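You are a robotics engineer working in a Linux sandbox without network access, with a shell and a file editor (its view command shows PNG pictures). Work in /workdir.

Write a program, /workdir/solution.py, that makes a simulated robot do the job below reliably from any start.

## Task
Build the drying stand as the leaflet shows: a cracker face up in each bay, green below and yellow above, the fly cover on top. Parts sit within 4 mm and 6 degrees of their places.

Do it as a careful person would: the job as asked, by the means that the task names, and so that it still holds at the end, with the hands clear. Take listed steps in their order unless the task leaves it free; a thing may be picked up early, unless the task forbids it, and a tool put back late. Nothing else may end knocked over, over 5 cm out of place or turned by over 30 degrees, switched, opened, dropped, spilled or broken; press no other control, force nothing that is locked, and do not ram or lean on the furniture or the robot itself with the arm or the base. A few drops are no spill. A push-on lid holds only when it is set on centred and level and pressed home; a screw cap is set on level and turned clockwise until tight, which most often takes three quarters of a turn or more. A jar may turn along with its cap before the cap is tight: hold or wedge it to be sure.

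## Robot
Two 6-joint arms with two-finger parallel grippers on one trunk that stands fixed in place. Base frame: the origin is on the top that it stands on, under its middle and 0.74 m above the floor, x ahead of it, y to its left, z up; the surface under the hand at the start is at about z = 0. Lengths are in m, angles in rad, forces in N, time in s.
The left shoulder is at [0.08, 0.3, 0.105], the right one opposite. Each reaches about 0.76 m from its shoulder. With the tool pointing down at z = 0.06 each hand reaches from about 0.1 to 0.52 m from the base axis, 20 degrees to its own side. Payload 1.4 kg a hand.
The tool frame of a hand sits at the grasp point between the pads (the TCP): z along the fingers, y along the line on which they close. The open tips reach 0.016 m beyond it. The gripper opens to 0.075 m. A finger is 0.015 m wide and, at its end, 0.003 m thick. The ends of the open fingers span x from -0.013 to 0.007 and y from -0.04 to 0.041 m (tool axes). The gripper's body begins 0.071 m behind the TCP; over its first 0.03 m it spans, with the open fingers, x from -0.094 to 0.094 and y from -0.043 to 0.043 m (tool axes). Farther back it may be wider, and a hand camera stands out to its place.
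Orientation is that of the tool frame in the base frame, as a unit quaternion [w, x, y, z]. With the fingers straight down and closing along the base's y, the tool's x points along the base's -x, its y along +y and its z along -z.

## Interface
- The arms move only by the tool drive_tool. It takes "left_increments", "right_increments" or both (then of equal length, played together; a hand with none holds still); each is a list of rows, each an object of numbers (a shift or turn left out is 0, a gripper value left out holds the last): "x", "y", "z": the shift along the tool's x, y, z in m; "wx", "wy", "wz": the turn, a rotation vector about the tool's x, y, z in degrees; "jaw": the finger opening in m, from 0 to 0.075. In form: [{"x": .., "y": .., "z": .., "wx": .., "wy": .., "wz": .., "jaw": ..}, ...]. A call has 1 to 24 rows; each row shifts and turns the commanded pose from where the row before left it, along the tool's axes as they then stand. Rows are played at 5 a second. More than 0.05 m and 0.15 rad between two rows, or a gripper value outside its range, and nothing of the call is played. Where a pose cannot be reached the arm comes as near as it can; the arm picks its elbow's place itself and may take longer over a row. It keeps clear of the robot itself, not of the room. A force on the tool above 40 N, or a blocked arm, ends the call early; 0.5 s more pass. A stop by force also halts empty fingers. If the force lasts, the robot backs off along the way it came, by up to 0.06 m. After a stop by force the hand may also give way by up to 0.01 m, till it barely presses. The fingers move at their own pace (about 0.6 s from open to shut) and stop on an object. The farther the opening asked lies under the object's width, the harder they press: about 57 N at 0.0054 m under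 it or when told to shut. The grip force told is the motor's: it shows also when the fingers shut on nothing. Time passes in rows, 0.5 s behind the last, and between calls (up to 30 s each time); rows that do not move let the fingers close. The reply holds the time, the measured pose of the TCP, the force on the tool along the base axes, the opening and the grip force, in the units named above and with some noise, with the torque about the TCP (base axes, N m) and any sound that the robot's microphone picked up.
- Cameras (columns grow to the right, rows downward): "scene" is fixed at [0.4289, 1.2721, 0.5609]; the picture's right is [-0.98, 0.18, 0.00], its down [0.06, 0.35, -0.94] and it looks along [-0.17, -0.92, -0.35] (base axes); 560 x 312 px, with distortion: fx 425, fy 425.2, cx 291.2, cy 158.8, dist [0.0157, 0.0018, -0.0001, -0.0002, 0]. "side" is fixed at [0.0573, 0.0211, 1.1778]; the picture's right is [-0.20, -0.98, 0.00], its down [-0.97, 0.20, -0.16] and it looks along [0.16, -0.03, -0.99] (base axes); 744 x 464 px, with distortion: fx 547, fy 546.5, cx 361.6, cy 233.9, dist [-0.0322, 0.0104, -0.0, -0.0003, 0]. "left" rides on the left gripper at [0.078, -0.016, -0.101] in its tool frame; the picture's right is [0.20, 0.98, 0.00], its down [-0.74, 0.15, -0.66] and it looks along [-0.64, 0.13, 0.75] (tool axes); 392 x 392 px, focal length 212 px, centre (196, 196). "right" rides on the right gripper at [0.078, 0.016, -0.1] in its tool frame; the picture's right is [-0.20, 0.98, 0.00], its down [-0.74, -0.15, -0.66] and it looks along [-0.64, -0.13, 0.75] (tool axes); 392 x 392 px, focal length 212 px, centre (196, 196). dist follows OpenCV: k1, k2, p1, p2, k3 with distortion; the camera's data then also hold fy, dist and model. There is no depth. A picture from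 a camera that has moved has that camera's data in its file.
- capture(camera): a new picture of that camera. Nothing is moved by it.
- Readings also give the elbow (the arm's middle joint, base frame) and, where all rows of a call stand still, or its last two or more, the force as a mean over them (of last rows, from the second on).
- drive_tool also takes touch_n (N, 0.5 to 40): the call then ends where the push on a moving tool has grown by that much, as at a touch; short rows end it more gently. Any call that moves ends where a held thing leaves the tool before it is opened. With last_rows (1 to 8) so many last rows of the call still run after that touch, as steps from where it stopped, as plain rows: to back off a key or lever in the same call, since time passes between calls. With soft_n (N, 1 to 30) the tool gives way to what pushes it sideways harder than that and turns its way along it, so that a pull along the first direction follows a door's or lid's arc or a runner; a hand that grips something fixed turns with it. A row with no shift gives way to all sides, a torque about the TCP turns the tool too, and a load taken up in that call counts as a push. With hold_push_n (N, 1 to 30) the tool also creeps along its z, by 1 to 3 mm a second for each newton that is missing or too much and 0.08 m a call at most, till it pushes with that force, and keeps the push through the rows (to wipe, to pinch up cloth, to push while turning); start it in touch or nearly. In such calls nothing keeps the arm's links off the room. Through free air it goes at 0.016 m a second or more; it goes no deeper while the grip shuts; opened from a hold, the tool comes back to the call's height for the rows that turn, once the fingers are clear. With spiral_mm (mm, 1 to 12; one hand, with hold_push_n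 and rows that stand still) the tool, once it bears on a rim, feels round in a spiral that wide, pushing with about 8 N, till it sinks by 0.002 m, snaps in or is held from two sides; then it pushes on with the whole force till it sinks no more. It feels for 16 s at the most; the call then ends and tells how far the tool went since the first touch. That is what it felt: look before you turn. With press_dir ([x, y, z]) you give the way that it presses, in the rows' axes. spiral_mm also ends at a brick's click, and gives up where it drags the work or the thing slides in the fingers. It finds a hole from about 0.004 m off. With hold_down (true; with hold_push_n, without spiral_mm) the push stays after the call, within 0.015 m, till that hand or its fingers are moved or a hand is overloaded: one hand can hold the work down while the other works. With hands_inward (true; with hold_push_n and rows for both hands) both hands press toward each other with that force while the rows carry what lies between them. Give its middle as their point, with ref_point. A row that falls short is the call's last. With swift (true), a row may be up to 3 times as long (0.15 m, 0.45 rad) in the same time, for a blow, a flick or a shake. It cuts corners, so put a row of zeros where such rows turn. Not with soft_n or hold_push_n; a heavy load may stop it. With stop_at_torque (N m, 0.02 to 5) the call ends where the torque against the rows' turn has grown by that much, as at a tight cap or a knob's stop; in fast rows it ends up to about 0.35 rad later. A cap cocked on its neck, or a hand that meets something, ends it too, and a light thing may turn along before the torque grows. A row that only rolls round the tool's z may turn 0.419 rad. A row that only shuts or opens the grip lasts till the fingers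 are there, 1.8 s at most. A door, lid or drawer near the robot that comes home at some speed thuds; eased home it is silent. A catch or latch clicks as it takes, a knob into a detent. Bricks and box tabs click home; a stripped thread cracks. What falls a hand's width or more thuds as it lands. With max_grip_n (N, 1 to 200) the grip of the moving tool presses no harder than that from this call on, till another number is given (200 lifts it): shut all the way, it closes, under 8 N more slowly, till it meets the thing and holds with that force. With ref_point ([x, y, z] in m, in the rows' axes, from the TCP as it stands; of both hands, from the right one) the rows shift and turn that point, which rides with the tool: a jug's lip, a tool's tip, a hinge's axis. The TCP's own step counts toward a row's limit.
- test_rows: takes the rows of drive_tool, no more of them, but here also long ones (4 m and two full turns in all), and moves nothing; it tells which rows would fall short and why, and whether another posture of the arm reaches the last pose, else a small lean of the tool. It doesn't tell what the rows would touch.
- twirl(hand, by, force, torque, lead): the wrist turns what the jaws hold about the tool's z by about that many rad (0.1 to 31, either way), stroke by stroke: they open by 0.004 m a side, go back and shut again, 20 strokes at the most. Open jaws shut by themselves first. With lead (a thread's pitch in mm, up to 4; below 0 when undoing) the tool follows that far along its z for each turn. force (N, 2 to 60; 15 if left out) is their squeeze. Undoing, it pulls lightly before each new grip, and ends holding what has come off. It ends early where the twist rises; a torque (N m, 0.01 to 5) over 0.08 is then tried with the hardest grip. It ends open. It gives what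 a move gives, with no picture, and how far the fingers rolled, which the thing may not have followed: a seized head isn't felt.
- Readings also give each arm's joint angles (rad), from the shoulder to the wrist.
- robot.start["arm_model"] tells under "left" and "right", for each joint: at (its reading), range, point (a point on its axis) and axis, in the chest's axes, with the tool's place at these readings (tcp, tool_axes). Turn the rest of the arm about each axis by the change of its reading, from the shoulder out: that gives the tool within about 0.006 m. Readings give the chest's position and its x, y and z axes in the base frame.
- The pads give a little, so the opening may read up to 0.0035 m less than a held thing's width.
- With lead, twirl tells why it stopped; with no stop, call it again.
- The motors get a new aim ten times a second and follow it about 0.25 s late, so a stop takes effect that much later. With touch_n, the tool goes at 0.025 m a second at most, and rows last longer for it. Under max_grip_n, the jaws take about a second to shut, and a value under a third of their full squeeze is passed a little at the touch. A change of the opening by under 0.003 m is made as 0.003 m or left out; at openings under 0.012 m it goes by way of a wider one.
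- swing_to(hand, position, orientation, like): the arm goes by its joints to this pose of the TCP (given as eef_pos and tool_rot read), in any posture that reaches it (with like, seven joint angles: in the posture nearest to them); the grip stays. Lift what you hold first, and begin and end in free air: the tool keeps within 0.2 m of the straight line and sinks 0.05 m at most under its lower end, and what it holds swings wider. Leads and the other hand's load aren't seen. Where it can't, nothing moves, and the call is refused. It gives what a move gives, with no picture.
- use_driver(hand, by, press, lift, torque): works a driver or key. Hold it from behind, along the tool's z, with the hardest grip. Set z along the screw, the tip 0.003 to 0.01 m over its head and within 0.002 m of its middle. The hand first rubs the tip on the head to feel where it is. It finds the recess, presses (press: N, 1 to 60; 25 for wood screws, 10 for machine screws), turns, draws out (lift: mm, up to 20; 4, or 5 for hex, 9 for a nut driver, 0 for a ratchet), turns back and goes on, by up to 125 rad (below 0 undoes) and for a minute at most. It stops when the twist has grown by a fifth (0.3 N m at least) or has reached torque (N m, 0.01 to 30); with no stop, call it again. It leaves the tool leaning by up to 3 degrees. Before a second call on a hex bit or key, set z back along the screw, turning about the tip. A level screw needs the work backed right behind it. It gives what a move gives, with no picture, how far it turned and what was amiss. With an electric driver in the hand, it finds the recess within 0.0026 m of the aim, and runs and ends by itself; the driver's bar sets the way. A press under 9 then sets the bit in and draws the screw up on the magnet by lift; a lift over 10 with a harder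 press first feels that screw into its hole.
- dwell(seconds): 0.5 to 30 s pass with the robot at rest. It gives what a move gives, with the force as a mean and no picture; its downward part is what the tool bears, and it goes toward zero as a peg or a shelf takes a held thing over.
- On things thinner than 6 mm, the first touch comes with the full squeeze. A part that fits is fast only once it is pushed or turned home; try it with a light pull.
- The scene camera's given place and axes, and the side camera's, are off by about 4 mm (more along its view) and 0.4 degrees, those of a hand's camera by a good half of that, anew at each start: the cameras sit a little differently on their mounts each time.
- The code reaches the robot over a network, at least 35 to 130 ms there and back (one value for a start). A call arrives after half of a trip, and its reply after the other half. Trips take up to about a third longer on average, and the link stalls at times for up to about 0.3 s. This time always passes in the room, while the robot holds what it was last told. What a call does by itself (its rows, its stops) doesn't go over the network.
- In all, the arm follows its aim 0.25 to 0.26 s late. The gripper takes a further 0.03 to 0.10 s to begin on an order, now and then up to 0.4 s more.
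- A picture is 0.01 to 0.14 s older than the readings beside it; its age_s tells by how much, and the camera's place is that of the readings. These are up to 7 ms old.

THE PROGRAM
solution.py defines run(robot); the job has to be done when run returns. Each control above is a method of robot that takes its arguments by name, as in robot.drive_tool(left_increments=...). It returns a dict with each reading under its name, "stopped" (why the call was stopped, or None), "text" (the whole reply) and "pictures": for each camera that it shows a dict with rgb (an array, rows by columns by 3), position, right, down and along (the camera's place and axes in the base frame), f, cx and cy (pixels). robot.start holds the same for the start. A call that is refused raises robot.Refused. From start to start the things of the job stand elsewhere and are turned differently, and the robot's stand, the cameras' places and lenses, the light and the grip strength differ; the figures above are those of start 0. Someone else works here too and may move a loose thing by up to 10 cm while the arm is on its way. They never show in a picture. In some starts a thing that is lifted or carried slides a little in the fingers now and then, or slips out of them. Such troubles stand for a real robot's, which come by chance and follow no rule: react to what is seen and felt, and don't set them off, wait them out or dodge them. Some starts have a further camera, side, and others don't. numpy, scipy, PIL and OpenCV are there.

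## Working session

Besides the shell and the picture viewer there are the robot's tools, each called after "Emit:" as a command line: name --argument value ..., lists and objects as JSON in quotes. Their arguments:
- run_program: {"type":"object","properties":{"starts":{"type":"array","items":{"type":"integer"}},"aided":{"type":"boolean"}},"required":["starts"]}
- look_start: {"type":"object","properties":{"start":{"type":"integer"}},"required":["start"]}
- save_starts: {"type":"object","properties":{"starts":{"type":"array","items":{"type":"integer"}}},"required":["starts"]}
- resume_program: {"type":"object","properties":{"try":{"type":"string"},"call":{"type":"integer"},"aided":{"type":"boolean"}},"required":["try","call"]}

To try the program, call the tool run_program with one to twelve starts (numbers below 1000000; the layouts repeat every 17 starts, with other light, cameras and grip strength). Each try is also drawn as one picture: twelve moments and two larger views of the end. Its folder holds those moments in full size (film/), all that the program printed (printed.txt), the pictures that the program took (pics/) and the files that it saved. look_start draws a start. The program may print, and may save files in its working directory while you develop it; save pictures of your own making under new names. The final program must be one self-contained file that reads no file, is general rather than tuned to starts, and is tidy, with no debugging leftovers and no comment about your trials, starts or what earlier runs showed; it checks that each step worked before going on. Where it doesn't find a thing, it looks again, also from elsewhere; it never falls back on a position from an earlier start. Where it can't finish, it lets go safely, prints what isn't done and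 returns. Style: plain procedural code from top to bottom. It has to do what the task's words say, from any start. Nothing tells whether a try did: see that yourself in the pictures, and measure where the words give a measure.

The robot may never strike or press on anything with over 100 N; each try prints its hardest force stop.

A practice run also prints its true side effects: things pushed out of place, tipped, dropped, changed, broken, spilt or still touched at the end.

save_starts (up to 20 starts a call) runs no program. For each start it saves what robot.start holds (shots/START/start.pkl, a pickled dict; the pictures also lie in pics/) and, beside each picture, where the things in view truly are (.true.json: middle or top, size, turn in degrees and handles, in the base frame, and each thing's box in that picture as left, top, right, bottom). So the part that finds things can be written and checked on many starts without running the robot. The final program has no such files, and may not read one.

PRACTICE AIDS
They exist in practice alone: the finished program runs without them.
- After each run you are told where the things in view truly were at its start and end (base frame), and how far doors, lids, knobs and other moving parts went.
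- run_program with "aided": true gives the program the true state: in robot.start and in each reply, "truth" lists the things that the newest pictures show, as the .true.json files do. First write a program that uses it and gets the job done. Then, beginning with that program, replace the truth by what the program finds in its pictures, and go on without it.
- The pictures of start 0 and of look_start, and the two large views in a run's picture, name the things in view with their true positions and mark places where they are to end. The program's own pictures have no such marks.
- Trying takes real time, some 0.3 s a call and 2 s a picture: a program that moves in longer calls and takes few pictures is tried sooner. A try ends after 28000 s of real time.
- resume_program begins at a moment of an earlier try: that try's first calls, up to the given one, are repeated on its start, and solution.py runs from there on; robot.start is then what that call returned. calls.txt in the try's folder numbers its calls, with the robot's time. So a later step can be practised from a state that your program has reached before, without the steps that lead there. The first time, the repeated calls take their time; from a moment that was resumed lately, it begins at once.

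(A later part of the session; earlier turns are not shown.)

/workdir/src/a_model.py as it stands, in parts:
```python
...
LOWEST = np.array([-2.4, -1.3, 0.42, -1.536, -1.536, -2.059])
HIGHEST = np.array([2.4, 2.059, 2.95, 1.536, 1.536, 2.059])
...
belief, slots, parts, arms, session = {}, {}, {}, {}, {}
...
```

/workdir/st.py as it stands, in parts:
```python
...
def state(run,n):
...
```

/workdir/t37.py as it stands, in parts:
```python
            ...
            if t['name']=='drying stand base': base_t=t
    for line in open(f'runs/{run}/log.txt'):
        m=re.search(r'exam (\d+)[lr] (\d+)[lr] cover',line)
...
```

Emit:
run_program --starts '[52,53,54,55,56,57,58,59,60,61,62,63]' --aided true

```text
start 52: the program ran to its end; ended at 962 s after 701 calls; force stops 0; side effects: none; picture: runs/016_start52/film.png
truly, at the start (base frame, m): drying stand base middle [0.331, -0.044, 0.014], turned -91.0 degrees; bamboo post middle [0.193, 0.031, 0.069], turned -85.0 degrees; bamboo post middle [0.198, -0.024, 0.069], turned -85.0 degrees; bamboo post middle [0.203, -0.078, 0.069], turned -85.0 degrees; bamboo post middle [0.209, -0.133, 0.069], turned -85.0 degrees; purple net frame middle [0.375, -0.266, 0.008], turned 1.0 degrees; small green cracker middle [0.239, 0.282, 0.014], turned 105.0 degrees; small green cracker middle [0.119, 0.108, 0.006], turned 103.0 degrees; small green cracker middle [0.577, 0.282, 0.006], turned 35.0 degrees; red net frame middle [0.428, -0.48, 0.008], turned -136.0 degrees; small yellow cracker middle [0.348, 0.276, 0.014], turned -36.0 degrees; small yellow cracker middle [0.365, 0.184, 0.014], turned 14.0 degrees; small yellow cracker middle [0.457, 0.13, 0.011], turned -158.0 degrees; white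 fly cover middle [0.478, -0.04, 0.026], turned -90.0 degrees; pink cracker sleeve middle [0.411, 0.393, 0.063], turned -90.0 degrees; cracker board middle [0.362, 0.227, 0.004], turned -86.0 degrees
truly, at the end (base frame, m): drying stand base middle [0.331, -0.044, 0.014], turned -91.0 degrees; bamboo post middle [0.363, 0.086, 0.072], turned -46.0 degrees; bamboo post middle [0.305, 0.088, 0.072], turned -1.0 degrees; bamboo post middle [0.3, -0.174, 0.072], turned -106.0 degrees; bamboo post middle [0.357, -0.176, 0.072], turned -106.0 degrees; purple net frame middle [0.332, -0.044, 0.064], turned 89.0 degrees; small green cracker middle [0.333, 0.033, 0.066], turned 44.0 degrees; small green cracker middle [0.33, -0.122, 0.066], turned 56.0 degrees; small green cracker middle [0.332, -0.044, 0.066], turned -42.0 degrees; red net frame middle [0.33, -0.043, 0.12], turned -91.0 degrees; small yellow cracker middle [0.331, -0.043, 0.122], turned -126.0 degrees; small yellow cracker middle [0.335, 0.035, 0.122], turned 58.0 degrees; small yellow cracker middle [0.33, -0.121, 0.122], turned -118.0 degrees; white fly cover middle [0.332, -0.044, 0.154], turned -92.0 degrees; pink cracker sleeve middle [0.411, 0.393, 0.063], turned -90.0 degrees; blue tin top middle [0.283, 0.434, 0.026], turned -90.0 degrees
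The drying stand is built.
real 1114 s, cpu 152 s, 272 looks

start 53: the program ran to its end; ended at 1121 s after 773 calls; force stops 0; side effects: none; picture: runs/016_start53/film.png
truly, at the start (base frame, m): drying stand base middle [0.286, -0.19, 0.014], turned -90.0 degrees; bamboo post middle [0.142, -0.094, 0.069], turned -92.0 degrees; bamboo post middle [0.14, -0.149, 0.069], turned -92.0 degrees; bamboo post middle [0.138, -0.204, 0.069], turned -92.0 degrees; bamboo post middle [0.137, -0.259, 0.069], turned -92.0 degrees; purple net frame middle [0.139, -0.462, 0.008], turned 16.0 degrees; small green cracker middle [0.241, 0.165, 0.012], turned 4.0 degrees; small green cracker middle [0.219, 0.049, 0.014], turned -4.0 degrees; small green cracker middle [0.502, 0.084, 0.006], turned 91.0 degrees; red net frame middle [0.34, -0.644, 0.008], turned 2.0 degrees; small yellow cracker middle [0.114, 0.01, 0.006], turned -155.0 degrees; small yellow cracker middle [0.077, 0.126, 0.006], turned -178.0 degrees; small yellow cracker middle [0.402, -0.023, 0.013], turned 114.0 degrees; white fly cover middle [0.431, -0.195, 0.026], turned -90.0 degrees; green cracker sleeve middle [0.361, 0.325, 0.063], turned -90.0 degrees; green cracker sleeve middle [0.443, 0.325, 0.063], turned -90.0 degrees
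truly, at the end (base frame, m): drying stand base middle [0.286, -0.19, 0.014], turned -90.0 degrees; bamboo post middle [0.315, -0.321, 0.072], turned -150.0 degrees; bamboo post middle [0.315, -0.059, 0.072], turned -60.0 degrees; bamboo post middle [0.257, -0.321, 0.072], turned 165.0 degrees; bamboo post middle [0.257, -0.059, 0.072], turned -90.0 degrees; purple net frame middle [0.286, -0.189, 0.064], turned 90.0 degrees; small green cracker middle [0.285, -0.113, 0.066], turned -21.0 degrees; small green cracker middle [0.285, -0.267, 0.066], turned -4.0 degrees; small green cracker middle [0.286, -0.19, 0.066], turned 91.0 degrees; red net frame middle [0.287, -0.19, 0.12], turned 90.0 degrees; small yellow cracker middle [0.286, -0.189, 0.122], turned -170.0 degrees; small yellow cracker middle [0.287, -0.267, 0.122], turned 122.0 degrees; small yellow cracker middle [0.287, -0.112, 0.122], turned 176.0 degrees; white fly cover middle [0.286, -0.19, 0.154], turned -90.0 degrees; green cracker sleeve middle [0.361, 0.325, 0.063], turned -90.0 degrees; pink cracker sleeve middle [0.361, 0.243, 0.063], turned -90.0 degrees
The drying stand is built.
real 1277 s, cpu 182 s, 290 looks

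start 54: the program ran to its end; ended at 1060 s after 769 calls; force stops 0; side effects: none; picture: runs/016_start54/film.png
truly, at the start (base frame, m): drying stand base middle [0.333, -0.149, 0.014], turned -94.0 degrees; bamboo post middle [0.192, -0.081, 0.069], turned -82.0 degrees; bamboo post middle [0.2, -0.135, 0.069], turned -82.0 degrees; bamboo post middle [0.208, -0.19, 0.069], turned -82.0 degrees; bamboo post middle [0.215, -0.244, 0.069], turned -82.0 degrees; purple net frame middle [0.346, -0.369, 0.008], turned 1.0 degrees; small green cracker middle [0.082, 0.158, 0.006], turned -120.0 degrees; small green cracker middle [0.364, 0.2, 0.014], turned 163.0 degrees; small green cracker middle [0.518, 0.207, 0.012], turned -73.0 degrees; red net frame middle [0.396, -0.541, 0.008], turned 165.0 degrees; small yellow cracker middle [0.277, 0.057, 0.014], turned -104.0 degrees; small yellow cracker middle [0.11, -0.014, 0.006], turned -84.0 degrees; small yellow cracker middle [0.487, 0.053, 0.014], turned -107.0 degrees; white fly cover middle [0.478, -0.14, 0.026], turned -90.0 degrees; pink cracker sleeve middle [0.411, 0.293, 0.063], turned -90.0 degrees; green cracker sleeve middle [0.411, 0.375, 0.063], turned -90.0 degrees
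truly, at the end (base frame, m): drying stand base middle [0.333, -0.149, 0.014], turned -94.0 degrees; bamboo post middle [0.372, -0.021, 0.072], turned -50.0 degrees; bamboo post middle [0.314, -0.016, 0.072], turned -5.0 degrees; bamboo post middle [0.293, -0.278, 0.072], turned -124.0 degrees; bamboo post middle [0.352, -0.282, 0.072], turned -94.0 degrees; purple net frame middle [0.333, -0.148, 0.064], turned 86.0 degrees; small green cracker middle [0.327, -0.228, 0.066], turned -139.0 degrees; small green cracker middle [0.339, -0.072, 0.066], turned -120.0 degrees; red net frame middle [0.332, -0.149, 0.12], turned -95.0 degrees; small yellow cracker middle [0.333, -0.149, 0.122], turned -109.0 degrees; small yellow cracker middle [0.327, -0.227, 0.122], turned 151.0 degrees; small yellow cracker middle [0.338, -0.071, 0.122], turned -111.0 degrees; white fly cover middle [0.333, -0.149, 0.154], turned -95.0 degrees; pink cracker sleeve middle [0.411, 0.293, 0.063], turned -90.0 degrees; blue tin top middle [0.283, 0.334, 0.026], turned -90.0 degrees; green cracker sleeve middle [0.411, 0.375, 0.063], turned -90.0 degrees
The drying stand is built.
real 1230 s, cpu 166 s, 287 looks

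start 55: the program ran to its end; ended at 1070 s after 775 calls; force stops 0; side effects: none; picture: runs/016_start55/film.png
truly, at the start (base frame, m): drying stand base middle [0.345, -0.049, 0.014], turned -89.0 degrees; bamboo post middle [0.234, 0.018, 0.069], turned -105.0 degrees; bamboo post middle [0.22, -0.035, 0.069], turned -105.0 degrees; bamboo post middle [0.206, -0.088, 0.069], turned -105.0 degrees; bamboo post middle [0.191, -0.142, 0.069], turned -105.0 degrees; purple net frame middle [0.289, -0.282, 0.008], turned -9.0 degrees; small green cracker middle [0.247, 0.29, 0.013], turned -82.0 degrees; small green cracker middle [0.355, 0.258, 0.014], turned -14.0 degrees; small green cracker middle [0.445, 0.309, 0.014], turned -130.0 degrees; red net frame middle [0.478, -0.479, 0.008], turned 29.0 degrees; small yellow cracker middle [0.107, 0.104, 0.006], turned -173.0 degrees; small yellow cracker middle [0.363, 0.172, 0.014], turned 16.0 degrees; small yellow cracker middle [0.461, 0.154, 0.014], turned -102.0 degrees; white fly cover middle [0.478, -0.04, 0.026], turned -90.0 degrees; pink cracker sleeve middle [0.411, 0.393, 0.063], turned -90.0 degrees; cracker board middle [0.359, 0.215, 0.004], turned -84.0 degrees
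truly, at the end (base frame, m): drying stand base middle [0.345, -0.049, 0.014], turned -89.0 degrees; bamboo post middle [0.371, 0.082, 0.072], turned -89.0 degrees; bamboo post middle [0.319, -0.181, 0.072], turned -119.0 degrees; bamboo post middle [0.313, 0.081, 0.072], turned -73.0 degrees; bamboo post middle [0.377, -0.18, 0.072], turned -134.0 degrees; purple net frame middle [0.346, -0.05, 0.064], turned 92.0 degrees; small green cracker middle [0.349, -0.127, 0.066], turned 124.0 degrees; small green cracker middle [0.345, 0.029, 0.066], turned -163.0 degrees; small green cracker middle [0.347, -0.049, 0.066], turned 111.0 degrees; red net frame middle [0.344, -0.049, 0.12], turned 91.0 degrees; small yellow cracker middle [0.347, -0.128, 0.122], turned 98.0 degrees; small yellow cracker middle [0.344, 0.029, 0.122], turned 62.0 degrees; small yellow cracker middle [0.345, -0.049, 0.122], turned -101.0 degrees; white fly cover middle [0.346, -0.051, 0.154], turned -89.0 degrees; pink cracker sleeve middle [0.411, 0.393, 0.063], turned -90.0 degrees; blue tin top middle [0.283, 0.434, 0.026], turned -90.0 degrees
The drying stand is built.
real 1228 s, cpu 162 s, 295 looks

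start 56: the program ran to its end; ended at 1016 s after 746 calls; force stops 0; side effects: none; picture: runs/016_start56/film.png
truly, at the start (base frame, m): drying stand base middle [0.34, -0.156, 0.014], turned -91.0 degrees; bamboo post middle [0.243, -0.061, 0.069], turned -92.0 degrees; bamboo post middle [0.242, -0.116, 0.069], turned -92.0 degrees; bamboo post middle [0.24, -0.171, 0.069], turned -92.0 degrees; bamboo post middle [0.238, -0.226, 0.069], turned -92.0 degrees; purple net frame middle [0.308, -0.399, 0.008], turned 11.0 degrees; small green cracker middle [0.118, -0.093, 0.006], turned 43.0 degrees; small green cracker middle [0.371, 0.181, 0.014], turned -23.0 degrees; small green cracker middle [0.48, 0.217, 0.014], turned 115.0 degrees; red net frame middle [0.395, -0.553, 0.008], turned 2.0 degrees; small yellow cracker middle [0.121, 0.064, 0.006], turned 68.0 degrees; small yellow cracker middle [0.332, 0.091, 0.014], turned -129.0 degrees; small yellow cracker middle [0.466, 0.035, 0.011], turned -150.0 degrees; white fly cover middle [0.482, -0.161, 0.026], turned -88.0 degrees; pink cracker sleeve middle [0.411, 0.293, 0.063], turned -90.0 degrees; green cracker sleeve middle [0.411, 0.375, 0.063], turned -90.0 degrees
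truly, at the end (base frame, m): drying stand base middle [0.34, -0.156, 0.014], turned -91.0 degrees; bamboo post middle [0.372, -0.026, 0.072], turned -61.0 degrees; bamboo post middle [0.314, -0.025, 0.072], turned -76.0 degrees; bamboo post middle [0.308, -0.287, 0.072], turned -121.0 degrees; bamboo post middle [0.366, -0.288, 0.072], turned -121.0 degrees; purple net frame middle [0.34, -0.156, 0.064], turned 89.0 degrees; small green cracker middle [0.339, -0.234, 0.066], turned 102.0 degrees; small green cracker middle [0.341, -0.156, 0.066], turned -144.0 degrees; small green cracker middle [0.343, -0.078, 0.066], turned 55.0 degrees; red net frame middle [0.341, -0.157, 0.12], turned 89.0 degrees; small yellow cracker middle [0.34, -0.234, 0.122], turned -8.0 degrees; small yellow cracker middle [0.342, -0.079, 0.122], turned -100.0 degrees; small yellow cracker middle [0.341, -0.156, 0.122], turned 167.0 degrees; white fly cover middle [0.341, -0.157, 0.154], turned -92.0 degrees; pink cracker sleeve middle [0.411, 0.293, 0.063], turned -90.0 degrees; blue tin top middle [0.283, 0.334, 0.026], turned -90.0 degrees
The drying stand is built.
real 1142 s, cpu 153 s, 291 looks

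start 57: the program ran to its end; ended at 1046 s after 772 calls; force stops 0; side effects: none; picture: runs/016_start57/film.png
truly, at the start (base frame, m): drying stand base middle [0.334, -0.139, 0.014], turned -90.0 degrees; bamboo post middle [0.221, -0.113, 0.069], turned -110.0 degrees; bamboo post middle [0.202, -0.165, 0.069], turned -110.0 degrees; bamboo post middle [0.184, -0.217, 0.069], turned -110.0 degrees; bamboo post middle [0.165, -0.269, 0.069], turned -110.0 degrees; purple net frame middle [0.36, -0.395, 0.008], turned 0.0 degrees; small green cracker middle [0.299, 0.197, 0.013], turned -21.0 degrees; small green cracker middle [0.054, 0.119, 0.006], turned -19.0 degrees; small green cracker middle [0.453, 0.205, 0.013], turned -137.0 degrees; red net frame middle [0.476, -0.572, 0.008], turned -162.0 degrees; small yellow cracker middle [0.165, 0.002, 0.006], turned 23.0 degrees; small yellow cracker middle [0.362, 0.071, 0.014], turned 13.0 degrees; small yellow cracker middle [0.447, 0.076, 0.014], turned 83.0 degrees; white fly cover middle [0.469, -0.172, 0.026], turned 85.0 degrees; pink cracker sleeve middle [0.411, 0.293, 0.063], turned -90.0 degrees; green cracker sleeve middle [0.411, 0.375, 0.063], turned -90.0 degrees
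truly, at the end (base frame, m): drying stand base middle [0.334, -0.139, 0.014], turned -90.0 degrees; bamboo post middle [0.363, -0.27, 0.072], turned -135.0 degrees; bamboo post middle [0.362, -0.008, 0.072], turned -120.0 degrees; bamboo post middle [0.305, -0.27, 0.072], turned -179.0 degrees; bamboo post middle [0.304, -0.008, 0.072], turned -90.0 degrees; purple net frame middle [0.333, -0.139, 0.064], turned 90.0 degrees; small green cracker middle [0.334, -0.139, 0.066], turned -130.0 degrees; small green cracker middle [0.335, -0.217, 0.066], turned 72.0 degrees; small green cracker middle [0.332, -0.062, 0.066], turned 161.0 degrees; red net frame middle [0.333, -0.139, 0.12], turned -90.0 degrees; small yellow cracker middle [0.335, -0.217, 0.122], turned 9.0 degrees; small yellow cracker middle [0.333, -0.061, 0.122], turned 58.0 degrees; small yellow cracker middle [0.334, -0.139, 0.122], turned 69.0 degrees; white fly cover middle [0.334, -0.139, 0.154], turned 91.0 degrees; pink cracker sleeve middle [0.411, 0.293, 0.063], turned -90.0 degrees; blue tin top middle [0.283, 0.334, 0.026], turned -90.0 degrees
The drying stand is built.
real 1188 s, cpu 161 s, 294 looks

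start 58: the program ran to its end; ended at 384 s after 276 calls; force stops 0; side effects: none; picture: runs/016_start58/film.png
truly, at the start (base frame, m): drying stand base middle [0.325, 0.048, 0.014], turned -92.0 degrees; bamboo post middle [0.228, 0.143, 0.069], turned -90.0 degrees; bamboo post middle [0.228, 0.088, 0.069], turned -90.0 degrees; bamboo post middle [0.228, 0.033, 0.069], turned -90.0 degrees; bamboo post middle [0.228, -0.022, 0.069], turned -90.0 degrees; purple net frame middle [0.338, -0.176, 0.008], turned -5.0 degrees; small green cracker middle [0.548, 0.359, 0.006], turned -169.0 degrees; small green cracker middle [0.149, 0.208, 0.006], turned -151.0 degrees; small green cracker middle [0.453, 0.339, 0.014], turned 33.0 degrees; red net frame middle [0.342, -0.378, 0.008], turned -32.0 degrees; small yellow cracker middle [0.144, 0.084, 0.006], turned -35.0 degrees; small yellow cracker middle [0.371, 0.325, 0.014], turned -7.0 degrees; small yellow cracker middle [0.49, 0.239, 0.011], turned 87.0 degrees; white fly cover middle [0.481, 0.038, 0.026], turned -92.0 degrees; cracker board middle [0.368, 0.328, 0.004], turned -86.0 degrees; pink cracker sleeve middle [0.411, 0.493, 0.063], turned -90.0 degrees
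truly, at the end (base frame, m): drying stand base middle [0.325, 0.048, 0.014], turned -92.0 degrees; bamboo post middle [0.359, 0.177, 0.072], turned -62.0 degrees; bamboo post middle [0.291, -0.082, 0.072], turned -122.0 degrees; bamboo post middle [0.301, 0.179, 0.072], turned -17.0 degrees; bamboo post middle [0.349, -0.084, 0.072], turned -107.0 degrees; purple net frame middle [0.232, -0.165, 0.008], turned -24.0 degrees; small green cracker middle [0.548, 0.359, 0.006], turned -169.0 degrees; small green cracker middle [0.149, 0.208, 0.006], turned -151.0 degrees; small green cracker middle [0.453, 0.339, 0.014], turned 33.0 degrees; red net frame middle [0.342, -0.378, 0.008], turned -32.0 degrees; small yellow cracker middle [0.144, 0.084, 0.006], turned -35.0 degrees; small yellow cracker middle [0.371, 0.325, 0.014], turned -7.0 degrees; small yellow cracker middle [0.49, 0.239, 0.011], turned 87.0 degrees; white fly cover middle [0.481, 0.038, 0.026], turned -92.0 degrees; post holder middle [0.228, 0.06, 0.01], turned -90.0 degrees
lution.py", line 933, in drive
    take_readings(reply)
    ~~~~~~~~~~~~~^^^^^^^
  File "solution.py", line 903, in take_readings
    note_tool(hand, twist([*reply[hand + "_eef_pos"], *rotation]) @ twist(arms[hand]["bias"]))
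    ~~~~~~~~~^^^^^^^^^^^^^^^^^^^^^^^^^^^^^^^^^^^^^^^^^^^^^^^^^^^^^^^^^^^^^^^^^^^^^^^^^^^^^^^^^
  File "solution.py", line 910, in note_tool
    arm["slack"] = np.clip(arm["slack"] - (q[0] - arm["q"][0]), -BACKLASH, BACKLASH)
                                           ~^^^
TypeError: 'NoneType' object is not subscriptable

During handling of the above exception, another exception occurred:

Traceback (most recent call last):
  File "solution.py", line 1691, in run
    try: _run(_R(robot))
         ~~~~^^^^^^^^^^^
  File "solution.py", line 1584, in run
    except robot.Refused as refusal:
           ^^^^^^^^^^^^^
AttributeError: '_R' object has no attribute 'Refused'

real 466 s, cpu 53 s, 106 looks

start 59: the program ran to its end; ended at 1059 s after 745 calls; force stops 0; side effects: none; picture: runs/016_start59/film.png
truly, at the start (base frame, m): drying stand base middle [0.337, 0.052, 0.014], turned -87.0 degrees; bamboo post middle [0.184, 0.094, 0.069], turned -80.0 degrees; bamboo post middle [0.193, 0.04, 0.069], turned -80.0 degrees; bamboo post middle [0.203, -0.014, 0.069], turned -80.0 degrees; bamboo post middle [0.212, -0.068, 0.069], turned -80.0 degrees; purple net frame middle [0.376, -0.168, 0.008], turned 0.0 degrees; small green cracker middle [0.234, 0.352, 0.011], turned 159.0 degrees; small green cracker middle [0.341, 0.393, 0.014], turned 30.0 degrees; small green cracker middle [0.612, 0.399, 0.006], turned 102.0 degrees; red net frame middle [0.313, -0.314, 0.008], turned 9.0 degrees; small yellow cracker middle [0.365, 0.286, 0.014], turned -160.0 degrees; small yellow cracker middle [0.078, 0.156, 0.006], turned 155.0 degrees; small yellow cracker middle [0.48, 0.258, 0.012], turned 171.0 degrees; white fly cover middle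 [0.476, 0.042, 0.026], turned -88.0 degrees; cracker board middle [0.371, 0.343, 0.004], turned -85.0 degrees; pink cracker sleeve middle [0.411, 0.493, 0.063], turned -90.0 degrees
truly, at the end (base frame, m): drying stand base middle [0.337, 0.052, 0.014], turned -87.0 degrees; bamboo post middle [0.359, 0.184, 0.072], turned -42.0 degrees; bamboo post middle [0.315, -0.08, 0.072], turned -162.0 degrees; bamboo post middle [0.301, 0.182, 0.072], turned -42.0 degrees; bamboo post middle [0.374, -0.077, 0.072], turned -102.0 degrees; purple net frame middle [0.337, 0.052, 0.064], turned 93.0 degrees; small green cracker middle [0.337, 0.052, 0.066], turned 8.0 degrees; small green cracker middle [0.333, 0.129, 0.066], turned -42.0 degrees; small green cracker middle [0.342, -0.025, 0.066], turned 0.0 degrees; red net frame middle [0.337, 0.053, 0.12], turned 93.0 degrees; small yellow cracker middle [0.334, 0.13, 0.122], turned 158.0 degrees; small yellow cracker middle [0.338, 0.052, 0.122], turned 98.0 degrees; small yellow cracker middle [0.343, -0.026, 0.122], turned -162.0 degrees; white fly cover middle [0.338, 0.053, 0.154], turned -87.0 degrees; cracker board middle [0.371, 0.343, 0.004], turned -85.0 degrees; pink cracker sleeve middle [0.411, 0.493, 0.063], turned -90.0 degrees
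The drying stand is built.
real 1205 s, cpu 172 s, 287 looks

start 60: the program ran to its end; ended at 1026 s after 751 calls; force stops 0; side effects: none; picture: runs/016_start60/film.png
truly, at the start (base frame, m): drying stand base middle [0.338, -0.055, 0.014], turned -95.0 degrees; bamboo post middle [0.175, 0.098, 0.069], turned -79.0 degrees; bamboo post middle [0.185, 0.044, 0.069], turned -79.0 degrees; bamboo post middle [0.196, -0.01, 0.069], turned -79.0 degrees; bamboo post middle [0.206, -0.064, 0.069], turned -79.0 degrees; purple net frame middle [0.351, -0.304, 0.008], turned 5.0 degrees; small green cracker middle [0.294, 0.262, 0.014], turned -94.0 degrees; small green cracker middle [0.404, 0.236, 0.014], turned 168.0 degrees; small green cracker middle [0.512, 0.24, 0.012], turned -35.0 degrees; red net frame middle [0.253, -0.482, 0.008], turned -22.0 degrees; small yellow cracker middle [0.155, 0.191, 0.006], turned -124.0 degrees; small yellow cracker middle [0.346, 0.152, 0.014], turned -140.0 degrees; small yellow cracker middle [0.487, 0.134, 0.014], turned 93.0 degrees; white fly cover middle [0.478, -0.04, 0.026], turned -90.0 degrees; pink cracker sleeve middle [0.411, 0.393, 0.063], turned -90.0 degrees; cracker board middle [0.375, 0.212, 0.004], turned -94.0 degrees
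truly, at the end (base frame, m): drying stand base middle [0.338, -0.055, 0.014], turned -95.0 degrees; bamboo post middle [0.298, -0.183, 0.072], turned -125.0 degrees; bamboo post middle [0.321, 0.078, 0.072], turned -65.0 degrees; bamboo post middle [0.356, -0.188, 0.072], turned -125.0 degrees; bamboo post middle [0.378, 0.073, 0.072], turned -50.0 degrees; purple net frame middle [0.339, -0.055, 0.064], turned 85.0 degrees; small green cracker middle [0.345, 0.021, 0.066], turned -129.0 degrees; small green cracker middle [0.34, -0.055, 0.066], turned -168.0 degrees; small green cracker middle [0.333, -0.132, 0.066], turned -126.0 degrees; red net frame middle [0.338, -0.055, 0.12], turned 85.0 degrees; small yellow cracker middle [0.339, -0.054, 0.122], turned 155.0 degrees; small yellow cracker middle [0.345, 0.023, 0.122], turned -100.0 degrees; small yellow cracker middle [0.332, -0.133, 0.122], turned 89.0 degrees; white fly cover middle [0.338, -0.055, 0.154], turned -95.0 degrees; pink cracker sleeve middle [0.411, 0.393, 0.063], turned -90.0 degrees; blue tin top middle [0.283, 0.434, 0.026], turned -90.0 degrees
The drying stand is built.
real 1179 s, cpu 164 s, 276 looks

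start 61: the program ran to its end; ended at 1061 s after 753 calls; force stops 0; side effects: none; picture: runs/016_start61/film.png
truly, at the start (base frame, m): drying stand base middle [0.347, 0.169, 0.014], turned -92.0 degrees; bamboo post middle [0.233, 0.223, 0.069], turned -90.0 degrees; bamboo post middle [0.233, 0.168, 0.069], turned -90.0 degrees; bamboo post middle [0.233, 0.113, 0.069], turned -90.0 degrees; bamboo post middle [0.233, 0.058, 0.069], turned -90.0 degrees; purple net frame middle [0.354, -0.083, 0.008], turned 2.0 degrees; small green cracker middle [0.142, 0.411, 0.006], turned -17.0 degrees; small green cracker middle [0.289, 0.485, 0.014], turned -76.0 degrees; small green cracker middle [0.573, 0.419, 0.006], turned -55.0 degrees; red net frame middle [0.342, -0.27, 0.008], turned -29.0 degrees; small yellow cracker middle [0.157, 0.26, 0.006], turned -11.0 degrees; small yellow cracker middle [0.148, 0.093, 0.006], turned -126.0 degrees; small yellow cracker middle [0.483, 0.353, 0.013], turned -154.0 degrees; white fly cover middle [0.473, 0.156, 0.026], turned -89.0 degrees; cracker board middle [0.356, 0.422, 0.004], turned -90.0 degrees; post holder middle [0.233, 0.141, 0.01], turned -90.0 degrees
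truly, at the end (base frame, m): drying stand base middle [0.347, 0.169, 0.014], turned -92.0 degrees; bamboo post middle [0.38, 0.299, 0.072], turned -62.0 degrees; bamboo post middle [0.322, 0.301, 0.072], turned -47.0 degrees; bamboo post middle [0.313, 0.04, 0.072], turned -93.0 degrees; purple net frame middle [0.348, 0.169, 0.064], turned -92.0 degrees; small green cracker middle [0.348, 0.168, 0.066], turned -49.0 degrees; small green cracker middle [0.35, 0.246, 0.066], turned -138.0 degrees; small green cracker middle [0.345, 0.092, 0.066], turned -117.0 degrees; red net frame middle [0.347, 0.169, 0.12], turned 88.0 degrees; small yellow cracker middle [0.351, 0.248, 0.122], turned 17.0 degrees; small yellow cracker middle [0.347, 0.168, 0.122], turned -150.0 degrees; small yellow cracker middle [0.344, 0.09, 0.122], turned -172.0 degrees; white fly cover middle [0.348, 0.168, 0.154], turned -93.0 degrees; cracker board middle [0.356, 0.422, 0.004], turned -90.0 degrees; post holder middle [0.233, 0.141, 0.01], turned -90.0 degrees; pink cracker sleeve middle [0.411, 0.593, 0.063], turned -90.0 degrees
The drying stand is built.
real 1211 s, cpu 167 s, 290 looks

start 62: the program ran to its end; ended at 359 s after 262 calls; force stops 0; side effects: none; picture: runs/016_start62/film.png
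truly, at the start (base frame, m): drying stand base middle [0.35, 0.04, 0.014], turned -90.0 degrees; bamboo post middle [0.184, 0.122, 0.069], turned -88.0 degrees; bamboo post middle [0.186, 0.067, 0.069], turned -88.0 degrees; bamboo post middle [0.188, 0.013, 0.069], turned -88.0 degrees; bamboo post middle [0.19, -0.042, 0.069], turned -88.0 degrees; purple net frame middle [0.362, -0.193, 0.008], turned 11.0 degrees; small green cracker middle [0.17, 0.365, 0.01], turned 167.0 degrees; small green cracker middle [0.277, 0.414, 0.014], turned -95.0 degrees; small green cracker middle [0.521, 0.326, 0.006], turned 107.0 degrees; red net frame middle [0.403, -0.382, 0.008], turned 158.0 degrees; small yellow cracker middle [0.188, 0.276, 0.011], turned 44.0 degrees; small yellow cracker middle [0.404, 0.421, 0.014], turned 95.0 degrees; small yellow cracker middle [0.425, 0.277, 0.014], turned -155.0 degrees; white fly cover middle [0.48, 0.053, 0.026], turned -92.0 degrees; cracker board middle [0.322, 0.339, 0.004], turned -79.0 degrees; pink cracker sleeve middle [0.411, 0.493, 0.063], turned -90.0 degrees
truly, at the end (base frame, m): drying stand base middle [0.35, 0.04, 0.014], turned -90.0 degrees; bamboo post middle [0.379, 0.172, 0.072], turned -60.0 degrees; bamboo post middle [0.186, 0.067, 0.069], turned -88.0 degrees; bamboo post middle [0.321, -0.09, 0.072], turned -180.0 degrees; bamboo post middle [0.378, -0.091, 0.072], turned -135.0 degrees; purple net frame middle [0.362, -0.193, 0.008], turned 11.0 degrees; small green cracker middle [0.17, 0.365, 0.01], turned 167.0 degrees; small green cracker middle [0.277, 0.414, 0.014], turned -95.0 degrees; small green cracker middle [0.521, 0.326, 0.006], turned 107.0 degrees; red net frame middle [0.403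, -0.382, 0.008], turned 158.0 degrees; small yellow cracker middle [0.188, 0.276, 0.011], turned 44.0 degrees; small yellow cracker middle [0.404, 0.421, 0.014], turned 95.0 degrees; small yellow cracker middle [0.425, 0.277, 0.014], turned -155.0 degrees; white fly cover middle [0.48, 0.053, 0.026], turned -92.0 degrees; cracker board middle [0.322, 0.339, 0.004], turned -79.0 degrees; post holder middle [0.187, 0.04, 0.01], turned -88.0 degrees
Not done: the post layer is not complete, and those above it are missing.
real 434 s, cpu 62 s, 80 looks

start 63: the program ran to its end; ended at 1113 s after 791 calls; force stops 0; side effects: none; picture: runs/016_start63/film.png
truly, at the start (base frame, m): drying stand base middle [0.343, -0.047, 0.014], turned -86.0 degrees; bamboo post middle [0.224, 0.072, 0.069], turned -87.0 degrees; bamboo post middle [0.227, 0.017, 0.069], turned -87.0 degrees; bamboo post middle [0.229, -0.038, 0.069], turned -87.0 degrees; bamboo post middle [0.232, -0.093, 0.069], turned -87.0 degrees; purple net frame middle [0.37, -0.269, 0.008], turned -3.0 degrees; small green cracker middle [0.305, 0.286, 0.014], turned -170.0 degrees; small green cracker middle [0.548, 0.261, 0.006], turned -91.0 degrees; small green cracker middle [0.405, 0.277, 0.014], turned 114.0 degrees; red net frame middle [0.347, -0.489, 0.008], turned -58.0 degrees; small yellow cracker middle [0.125, -0.142, 0.006], turned 19.0 degrees; small yellow cracker middle [0.288, 0.184, 0.014], turned -4.0 degrees; small yellow cracker middle [0.16, 0.238, 0.006], turned -120.0 degrees; white fly cover middle [0.478, -0.04, 0.026], turned -90.0 degrees; pink cracker sleeve middle [0.411, 0.393, 0.063], turned -90.0 degrees; cracker board middle [0.362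, 0.227, 0.004], turned -90.0 degrees
truly, at the end (base frame, m): drying stand base middle [0.343, -0.047, 0.014], turned -86.0 degrees; bamboo post middle [0.306, 0.082, 0.072], turned -86.0 degrees; bamboo post middle [0.323, -0.18, 0.072], turned -176.0 degrees; bamboo post middle [0.364, 0.085, 0.072], turned -57.0 degrees; bamboo post middle [0.381, -0.176, 0.072], turned -116.0 degrees; purple net frame middle [0.343, -0.046, 0.064], turned -86.0 degrees; small green cracker middle [0.337, 0.031, 0.066], turned 15.0 degrees; small green cracker middle [0.348, -0.124, 0.066], turned 133.0 degrees; small green cracker middle [0.344, -0.047, 0.066], turned -3.0 degrees; red net frame middle [0.343, -0.047, 0.12], turned 94.0 degrees; small yellow cracker middle [0.349, -0.124, 0.122], turned -52.0 degrees; small yellow cracker middle [0.344, -0.048, 0.122], turned 30.0 degrees; small yellow cracker middle [0.338, 0.03, 0.122], turned 154.0 degrees; white fly cover middle [0.344, -0.047, 0.154], turned -86.0 degrees; pink cracker sleeve middle [0.411, 0.393, 0.063], turned -90.0 degrees; blue tin top middle [0.283, 0.434, 0.026], turned -90.0 degrees
The drying stand is built.
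real 1213 s, cpu 158 s, 291 looks
```

```bash
cd /workdir && tail -48 runs/016_start58/log.txt | grep -v "^  File\|^    \|^$" | cut -c1-190 | head -34; echo; grep -E "GONE|STOPPED|FAILED|search|OFF|MOVED|SHAKY|DWELL|-> False|SOUND" runs/016_*/log.txt | grep -v "look_for board" | sed 's#runs/016_start##; s#/log.txt##' | cut -c1-190
```

```text
TypeError: 'NoneType' object is not subscriptable
During handling of the above exception, another exception occurred:
Traceback (most recent call last):
AttributeError: '_R' object has no attribute 'Refused'

53:381 t518 << go_to_view right -> False cpu0.4
53:612 t855 exam GONE 233r yellow 2 70/0.44 d(-0.0,-0.0,-0.0) r(-0.0,-0.0,-0.0) truth[0.403, -0.024, 0.012] err(0.6,-1.1,0.2) tilt 14.0/14 low purple 27/0.33
53:614 t860 << take yellow 2 right lean-15 jaw68 room85 q(0.6,0.5,1.6,0.8,-0.4,-1.2) wary1 -> False cpu0.5
53:614 t860 >> search yellow 2
53:621 t882 << search yellow 2 -> True cpu1.3
53:679 t966 exam GONE 256r cover 116/0.35 d(0.0,0.0,0.0) r(0.0,0.0,0.0) truth[0.431, -0.195, 0.026] err(0.5,-0.1,0.0) tilt 0.0/0 yaw-0.1 low cover 116/0.35
53:681 t969 << take cover right lean-30 jaw48 room45 q(0.2,0.3,1.7,0.8,-0.5,-1.2) wary1 -> False cpu0.5
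53:681 t969 >> search cover
53:688 t991 << search cover -> True cpu1.2
53:728 t1045 in_place cover (-1.3,-2.7,-0.1) (-0.7,0.7) doubt0 truth[0.29, -0.191, 0.154] err(-1.0,-0.5,-0.5) tilt 0.7/0 yaw0.3 OFF
53:772 t1116 SHAKY right
55:250 t361   glide r by (0.9,-4.6,10.6) err (-1.0,4.3,-10.7) (-0.63,-2.31,1.06) F (1,0,-1) jaw 7.0 FAILED
55:254 t363   glide r by (0.9,-4.4,10.3) err (-0.9,4.4,-10.3) (-0.66,-2.61,1.08) F (0,-0,-2) jaw 7.0 FAILED
55:255 t364 << leave purple right on base (338,-47,56) -> False cpu2.1
55:263 t378   glide r by (-0.9,1.2,14.8) err (0.0,-0.5,-8.4) (-0.20,-0.29,-0.09) F (-2,-1,-3) jaw 7.0 FAILED
55:267 t381   glide r by (-0.5,0.5,13.1) err (1.0,0.7,-6.7) (0.13,-0.45,0.09) F (-6,-4,-6) jaw 7.0 FAILED
55:268 t382 << leave purple right on base (338,-47,56) -> False cpu1.7
56:456 t606 in_place green 1 (-1.7,-1.5,0.1) (0.2,-0.2) doubt0 truth[0.342, -0.158, 0.066] err(-0.4,0.2,0.2) tilt 0.2/0 OFF
56:456 t606 in_place green 1 (-1.7,-1.5,0.1) (0.2,-0.2) doubt0 truth[0.342, -0.158, 0.066] err(-0.4,0.2,0.2) tilt 0.2/0 OFF
56:456 t606 in_place green 1 (-1.7,-1.5,0.1) (0.2,-0.2) doubt0 truth[0.342, -0.158, 0.066] err(-0.4,0.2,0.2) tilt 0.2/0 OFF
57:656 t871 in_place yellow 0 (1.9,-1.5,0.0) (-0.3,-0.1) doubt0 truth[0.336, -0.216, 0.122] err(-0.5,0.7,-0.4) tilt 0.0/0 OFF
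57:656 t871 in_place yellow 0 (1.9,-1.5,0.0) (-0.3,-0.1) doubt0 truth[0.336, -0.216, 0.122] err(-0.5,0.7,-0.4) tilt 0.0/0 OFF
57:656 t871 in_place yellow 0 (1.9,-1.5,0.0) (-0.3,-0.1) doubt0 truth[0.336, -0.216, 0.122] err(-0.5,0.7,-0.4) tilt 0.0/0 OFF
57:709 t944 exam GONE 275r cover 92/0.28 d(0.0,-0.0,0.0) r(0.0,0.0,0.0) truth[0.468, -0.101, 0.026] err(1.1,-71.4,0.0) tilt 0.0/0 yaw0.1 low cover 92/0.28
57:710 t945 << take cover right lean-38 jaw48 room45 q(0.2,0.5,1.5,1.0,-0.6,-1.3) wary1 -> False cpu0.5
57:710 t945 >> search cover
57:717 t968 << search cover -> True cpu2.3
61:698 t963 exam GONE 271l cover 84/0.34 d(0.0,-0.0,0.0) r(0.0,0.0,0.0) truth[0.472, 0.091, 0.026] err(1.0,65.5,0.0) tilt 0.0/0 yaw0.0 low cover 84/0.34
61:699 t964 << take cover left lean-45 jaw48 room45 q(-0.1,0.5,1.6,0.9,0.8,1.3) wary1 -> False cpu0.3
61:699 t964 >> search cover
61:707 t987 << search cover -> True cpu2.7
62:181 t276   glide l by (206.9,-263.5,-203.7) err (-206.7,264.0,203.1) (-39.86,75.12,-90.59) F (1,-1,1) jaw 40.0 FAILED
62:182 t277   glide l by (0.0,0.0,-178.1) err (0.1,0.2,178.1) (-0.07,0.06,-0.05) F (0,-0,-0) jaw 40.0 FAILED
62:182 t277 << take post 2 left lean15 jaw40 room55 q(-1.4,-0.0,2.1,1.1,-0.2,1.4) wary1 -> False cpu3.2
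62:188 t283   glide l by (203.6,-262.0,-198.7) err (-203.5,262.4,198.7) (62.98,43.66,47.50) F (-1,0,0) jaw 40.0 FAILED
62:189 t284   glide l by (0.0,0.0,-173.7) err (0.1,-0.0,173.6) (0.00,0.00,0.03) F (-1,-0,-1) jaw 40.0 FAILED
62:189 t284 << take post 2 left lean15 jaw40 room55 q(-0.8,0.0,2.0,1.1,0.3,-1.3) wary1 -> False cpu0.4
62:199 t294   glide l by (196.7,-261.3,-184.5) err (-196.7,261.4,184.5) (84.27,15.58,137.48) F (0,0,1) jaw 40.0 FAILED
62:200 t294   glide l by (0.0,0.0,-159.5) err (0.0,0.0,159.5) (0.00,0.00,0.00) F (1,1,-0) jaw 40.0 FAILED
62:200 t294 << take post 2 left lean-15 jaw40 room55 q(-1.1,-0.1,2.1,0.9,0.0,-0.1) wary1 -> False cpu1.5
62:208 t301   glide l by (193.0,-263.1,-172.1) err (-192.9,263.2,171.8) (-87.51,47.35,-145.28) F (-0,0,1) jaw 40.0 FAILED
62:209 t302   glide l by (0.0,0.0,-146.8) err (0.0,0.0,146.8) (0.00,0.00,0.00) F (-1,0,2) jaw 40.0 FAILED
62:209 t302 << take post 2 left lean7 jaw40 room65 q(-1.2,0.2,1.8,1.2,-0.0,0.5) wary0 -> False cpu0.3
62:216 t309   glide l by (193.5,-259.4,-166.8) err (-193.3,259.5,166.6) (-72.95,25.63,-114.38) F (-1,0,1) jaw 40.0 FAILED
62:217 t309   glide l by (0.0,0.0,-141.6) err (0.0,0.0,141.6) (0.00,0.00,0.00) F (-1,-0,1) jaw 40.0 FAILED
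62:217 t309 << take post 2 left lean-22 jaw40 room65 q(-1.0,-0.1,2.0,1.1,0.4,1.3) wary0 -> False cpu0.4
62:223 t315   glide l by (190.0,-260.0,-163.7) err (-190.1,260.0,163.6) (38.78,54.92,69.29) F (-0,2,1) jaw 40.0 FAILED
62:224 t316   glide l by (0.0,0.0,-138.6) err (0.0,0.0,138.6) (0.00,0.00,0.00) F (-1,1,1) jaw 40.0 FAILED
62:224 t316 << take post 2 left lean-22 jaw40 room65 q(-1.2,-0.1,2.0,1.1,-0.3,-1.5) wary0 -> False cpu0.6
62:231 t322   glide l by (189.5,-258.2,-161.0) err (-189.5,258.1,160.9) (74.85,10.53,89.92) F (-0,0,0) jaw 40.0 FAILED
62:232 t323   glide l by (0.0,0.0,-135.9) err (0.0,0.0,135.9) (0.00,0.00,0.00) F (-0,1,1) jaw 40.0 FAILED
62:232 t323 << take post 2 left lean7 jaw40 room65 q(-1.0,0.2,1.8,1.2,0.1,-0.5) wary0 -> False cpu0.2
62:240 t331   glide l by (189.7,-251.8,-154.6) err (-189.8,251.7,154.5) (58.12,45.12,-0.64) F (-1,1,1) jaw 40.0 FAILED
62:241 t332   glide l by (0.0,0.0,-129.5) err (0.0,0.0,129.5) (0.00,0.00,0.00) F (1,1,0) jaw 40.0 FAILED
62:241 t332 << take post 2 left lean30 jaw40 room65 q(-0.6,-0.2,2.3,0.9,0.6,-1.7) wary0 -> False cpu0.9
62:250 t342   glide l by (190.9,-253.9,-148.1) err (-190.9,254.0,148.2) (-88.32,-13.29,-151.46) F (-0,2,1) jaw 40.0 FAILED
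62:251 t343   glide l by (0.0,0.0,-123.2) err (0.0,0.0,123.1) (0.00,0.00,0.00) F (-0,2,0) jaw 40.0 FAILED
62:251 t343 << take post 2 left lean-30 jaw40 room65 q(-1.0,-0.3,2.3,0.7,0.3,0.4) wary0 -> False cpu3.1
62:259 t354   glide l by (191.1,-255.5,-144.3) err (-191.0,255.7,144.2) (53.03,52.69,113.66) F (-0,2,-0) jaw 40.0 FAILED
62:260 t355   glide l by (0.0,0.0,-119.2) err (0.0,0.0,119.2) (0.00,0.00,0.00) F (-1,3,-0) jaw 40.0 FAILED
62:260 t355 << take post 2 left lean-38 jaw40 room65 q(-1.3,-0.4,2.3,0.7,-0.4,-0.7) wary0 -> False cpu4.1
63:577 t772 exam GONE 218r yellow 1 72/0.00 d(-0.0,0.0,0.0) r(0.0,0.0,-0.0) truth[0.165, -0.183, 0.006] err(-39.6,41.1,-0.4) tilt 0.8/0 low yellow 1 72/0.00
63:578 t774 << take yellow 1 right lean-15 jaw75 room45 q(1.1,-0.4,2.5,0.8,0.1,0.6) wary1 -> False cpu0.5
63:578 t774 >> search yellow 1
63:585 t794 << search yellow 1 -> True cpu1.5
63:677 t934 << take yellow 0 left lean-15 jaw75 room45 q(-0.5,-0.6,2.6,1.0,-0.2,-0.8) wary1 -> False cpu0.2
```

```bash
cd /workdir && awk '$1>=170 && $1<=188' runs/016_start62/log.txt | cut -c1-190; sed -n 172,190p runs/016_start62/calls.txt | cut -c1-100; echo; grep -E "^[0-9]+ t" runs/016_start58/log.txt | tail -9 | cut -c1-190
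```

```text
170 t255   glide r by (0.0,0.0,68.2) err (-0.7,-0.1,0.4) (0.00,-0.11,-0.06) F (-1,-0,-1) jaw 40.3 
172 t255 exam 69l 70r post 1 24/1.00 46/0.98 d(-0.2,0.1,0.6) r(0.3,0.1,0.0) truth[0.321, -0.09, 0.072] err(0.1,-1.0,0.1) tilt 0.3/0
172 t255 << leave post 1 right on base (319,-88,8) -> True cpu2.7
172 t255 in_place post 1 (0.3,0.1,0.6) (0.3,-0.1) doubt0 truth[0.321, -0.09, 0.072] err(0.1,-1.0,0.1) tilt 0.3/0 True
172 t255 << install ['post 1', 'post 2'] -> post 1 cpu5.7
172 t255 >> install ['post 2']
172 t255 << plan_move  -> ('post 2 left jaw40 room55 cost0.2 q(-1.4,-0.0,2.1,1.1,-0.2,1.4)', False) cpu0.8
172 t255 >> take post 2 left lean15 jaw40 room55 q(-1.4,-0.0,2.1,1.1,-0.2,1.4) wary1
173 t257 << set_jaw l 40 -> 40.0/0N 40.3/0N cpu0.0
174 t260 << travel r(0.0,-0.6,1.5,1.2,0.0,0.0) -> True cpu0.0
179 t276 << travel l(-1.4,-0.1,1.9,1.3,-0.2,1.4) -> True cpu3.1
180 t276 exam 71l post 2 - d(0.0,0.0,0.0) r(0.0,0.0,0.0) truth[0.186, 0.067, 0.069] err(-0.4,-0.2,-0.0) tilt 0.1/0
181 t276   glide l by (206.9,-263.5,-203.7) err (-206.7,264.0,203.1) (-39.86,75.12,-90.59) F (1,-1,1) jaw 40.0 FAILED
182 t277   glide l by (0.0,0.0,-178.1) err (0.1,0.2,178.1) (-0.07,0.06,-0.05) F (0,-0,-0) jaw 40.0 FAILED
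182 t277 << take post 2 left lean15 jaw40 room55 q(-1.4,-0.0,2.1,1.1,-0.2,1.4) wary1 -> False cpu3.2
182 t277 << plan_move  -> ('post 2 left jaw40 room55 cost0.2 q(-0.8,0.0,2.0,1.1,0.3,-1.3)', False) cpu0.9
182 t277 >> take post 2 left lean15 jaw40 room55 q(-0.8,0.0,2.0,1.1,0.3,-1.3) wary1
183 t279 << travel l(0.0,-0.6,1.5,1.2,0.0,0.0) -> True cpu0.0
184 t280 << set_jaw l 40 -> 40.0/0N 40.3/0N cpu0.0
186 t282 << travel l(-0.8,-0.0,1.8,1.4,0.3,-1.3) -> True cpu0.3
187 t282 exam 72l post 2 - d(0.0,0.0,0.0) r(0.0,0.0,0.0) truth[0.186, 0.067, 0.069] err(-0.4,-0.2,-0.0) tilt 0.1/0
188 t283   glide l by (203.6,-262.0,-198.7) err (-203.5,262.4,198.7) (62.98,43.66,47.50) F (-1,0,0) jaw 40.0 FAILED
172 254.8 s capture
173 257.0 s drive_tool
174 260.0 s drive_tool
175 266.8 s drive_tool
176 269.6 s drive_tool
177 273.7 s drive_tool
178 274.7 s drive_tool
179 275.5 s drive_tool
180 275.6 s capture
181 276.4 s drive_tool
182 277.2 s drive_tool
183 278.9 s drive_tool
184 279.9 s drive_tool
185 281.0 s drive_tool
186 281.8 s drive_tool
187 281.9 s capture
188 282.8 s drive_tool
189 283.6 s drive_tool
190 285.3 s drive_tool

268 t369   glide r by (0.0,0.0,12.0) err (2.4,1.5,-0.7) (0.27,-0.41,-0.05) F (-2,-1,-3) jaw 26.4 
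269 t371   glide r by (0.0,0.0,36.2) err (-0.0,0.1,0.1) (-0.01,-0.00,0.25) F (-1,-1,-2) jaw 26.4 
271 t371 exam 105l 106r purple 263/0.99 271/0.90 d(-0.2,-0.5,-0.3) r(-0.2,-0.1,-0.0) truth[0.232, -0.165, 0.008] err(-0.4,-0.2,-0.3) tilt 0.2/0 yaw0.5
271 t371 << leave purple right on None (227,-165,0) -> True cpu2.3
271 t371 << plan_move  -> ('purple left jaw26 room45 cost2.2 q(-1.3,1.0,0.8,1.1,-0.3,-0.9)', False) cpu0.2
271 t371 >> take purple left lean-22 jaw26 room45 q(-1.3,1.0,0.8,1.1,-0.3,-0.9) wary1
272 t373 << set_jaw l 26 -> 26.0/0N 26.4/0N cpu0.0
273 t376 << travel r(0.0,-0.6,1.5,1.2,0.0,0.0) -> True cpu0.0
276 t384 Traceback (most recent call last):
```

```bash
cd /workdir && cat > t41.py <<'E'
exec(open('st.py').read())
np.set_printoptions(suppress=True,linewidth=150,precision=3)
for n in (69,71,72,73,74,80):
    pic,hand,focus,truth=state('016_start62',n)
    print(n,hand,arms['left']['q'],arms['left']['tool'][:3,3],arms['left']['bias']*1e3)
print(LOWEST,HIGHEST)
E
python3 t41.py; ls runs/016_start62 | grep -v "^[os][0-9]"; cat runs/016_start62/printed.txt | head
```

```text
69 left [-0.357  0.439  1.601  1.018  1.109 -0.561] [0.334 0.028 0.157] [-0.236  0.257  0.69   1.59  -0.123 -1.185]
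71 left [ 0.583 -0.429  1.895  2.727 -0.707 -1.625] [-0.023  0.335  0.315] [ 0.021  0.104  0.598  1.644  0.114 -1.338]
72 left [ 0.516 -0.425  1.907  2.719 -0.662 -1.646] [-0.018  0.334  0.311] [ 0.133  1.035  0.357  1.231  0.188 -1.303]
73 left [ 0.392 -0.438  1.96   2.672 -0.593 -1.618] [-0.012  0.331  0.297] [ 0.383  1.297  0.227  1.001  0.241 -1.177]
74 left [ 0.323 -0.437  1.981  2.656 -0.569 -1.583] [-0.009  0.332  0.294] [ 0.199  1.065  0.415  1.33  -1.564 -0.97 ]
80 left [ 0.135 -0.491  2.075  2.564 -0.461 -1.547] [-0.008  0.326  0.266] [ 0.042  1.134 -0.035  0.934 -0.77  -0.689]
[-2.4   -1.3    0.42  -1.536 -1.536 -2.059] [2.4   2.059 2.95  1.536 1.536 2.059]
calls.txt
film
film.png
log.txt
pics
printed.txt
solution.py
Not done: the post layer is not complete, and those above it are missing.
real 434 s, cpu 62 s, 80 looks
```

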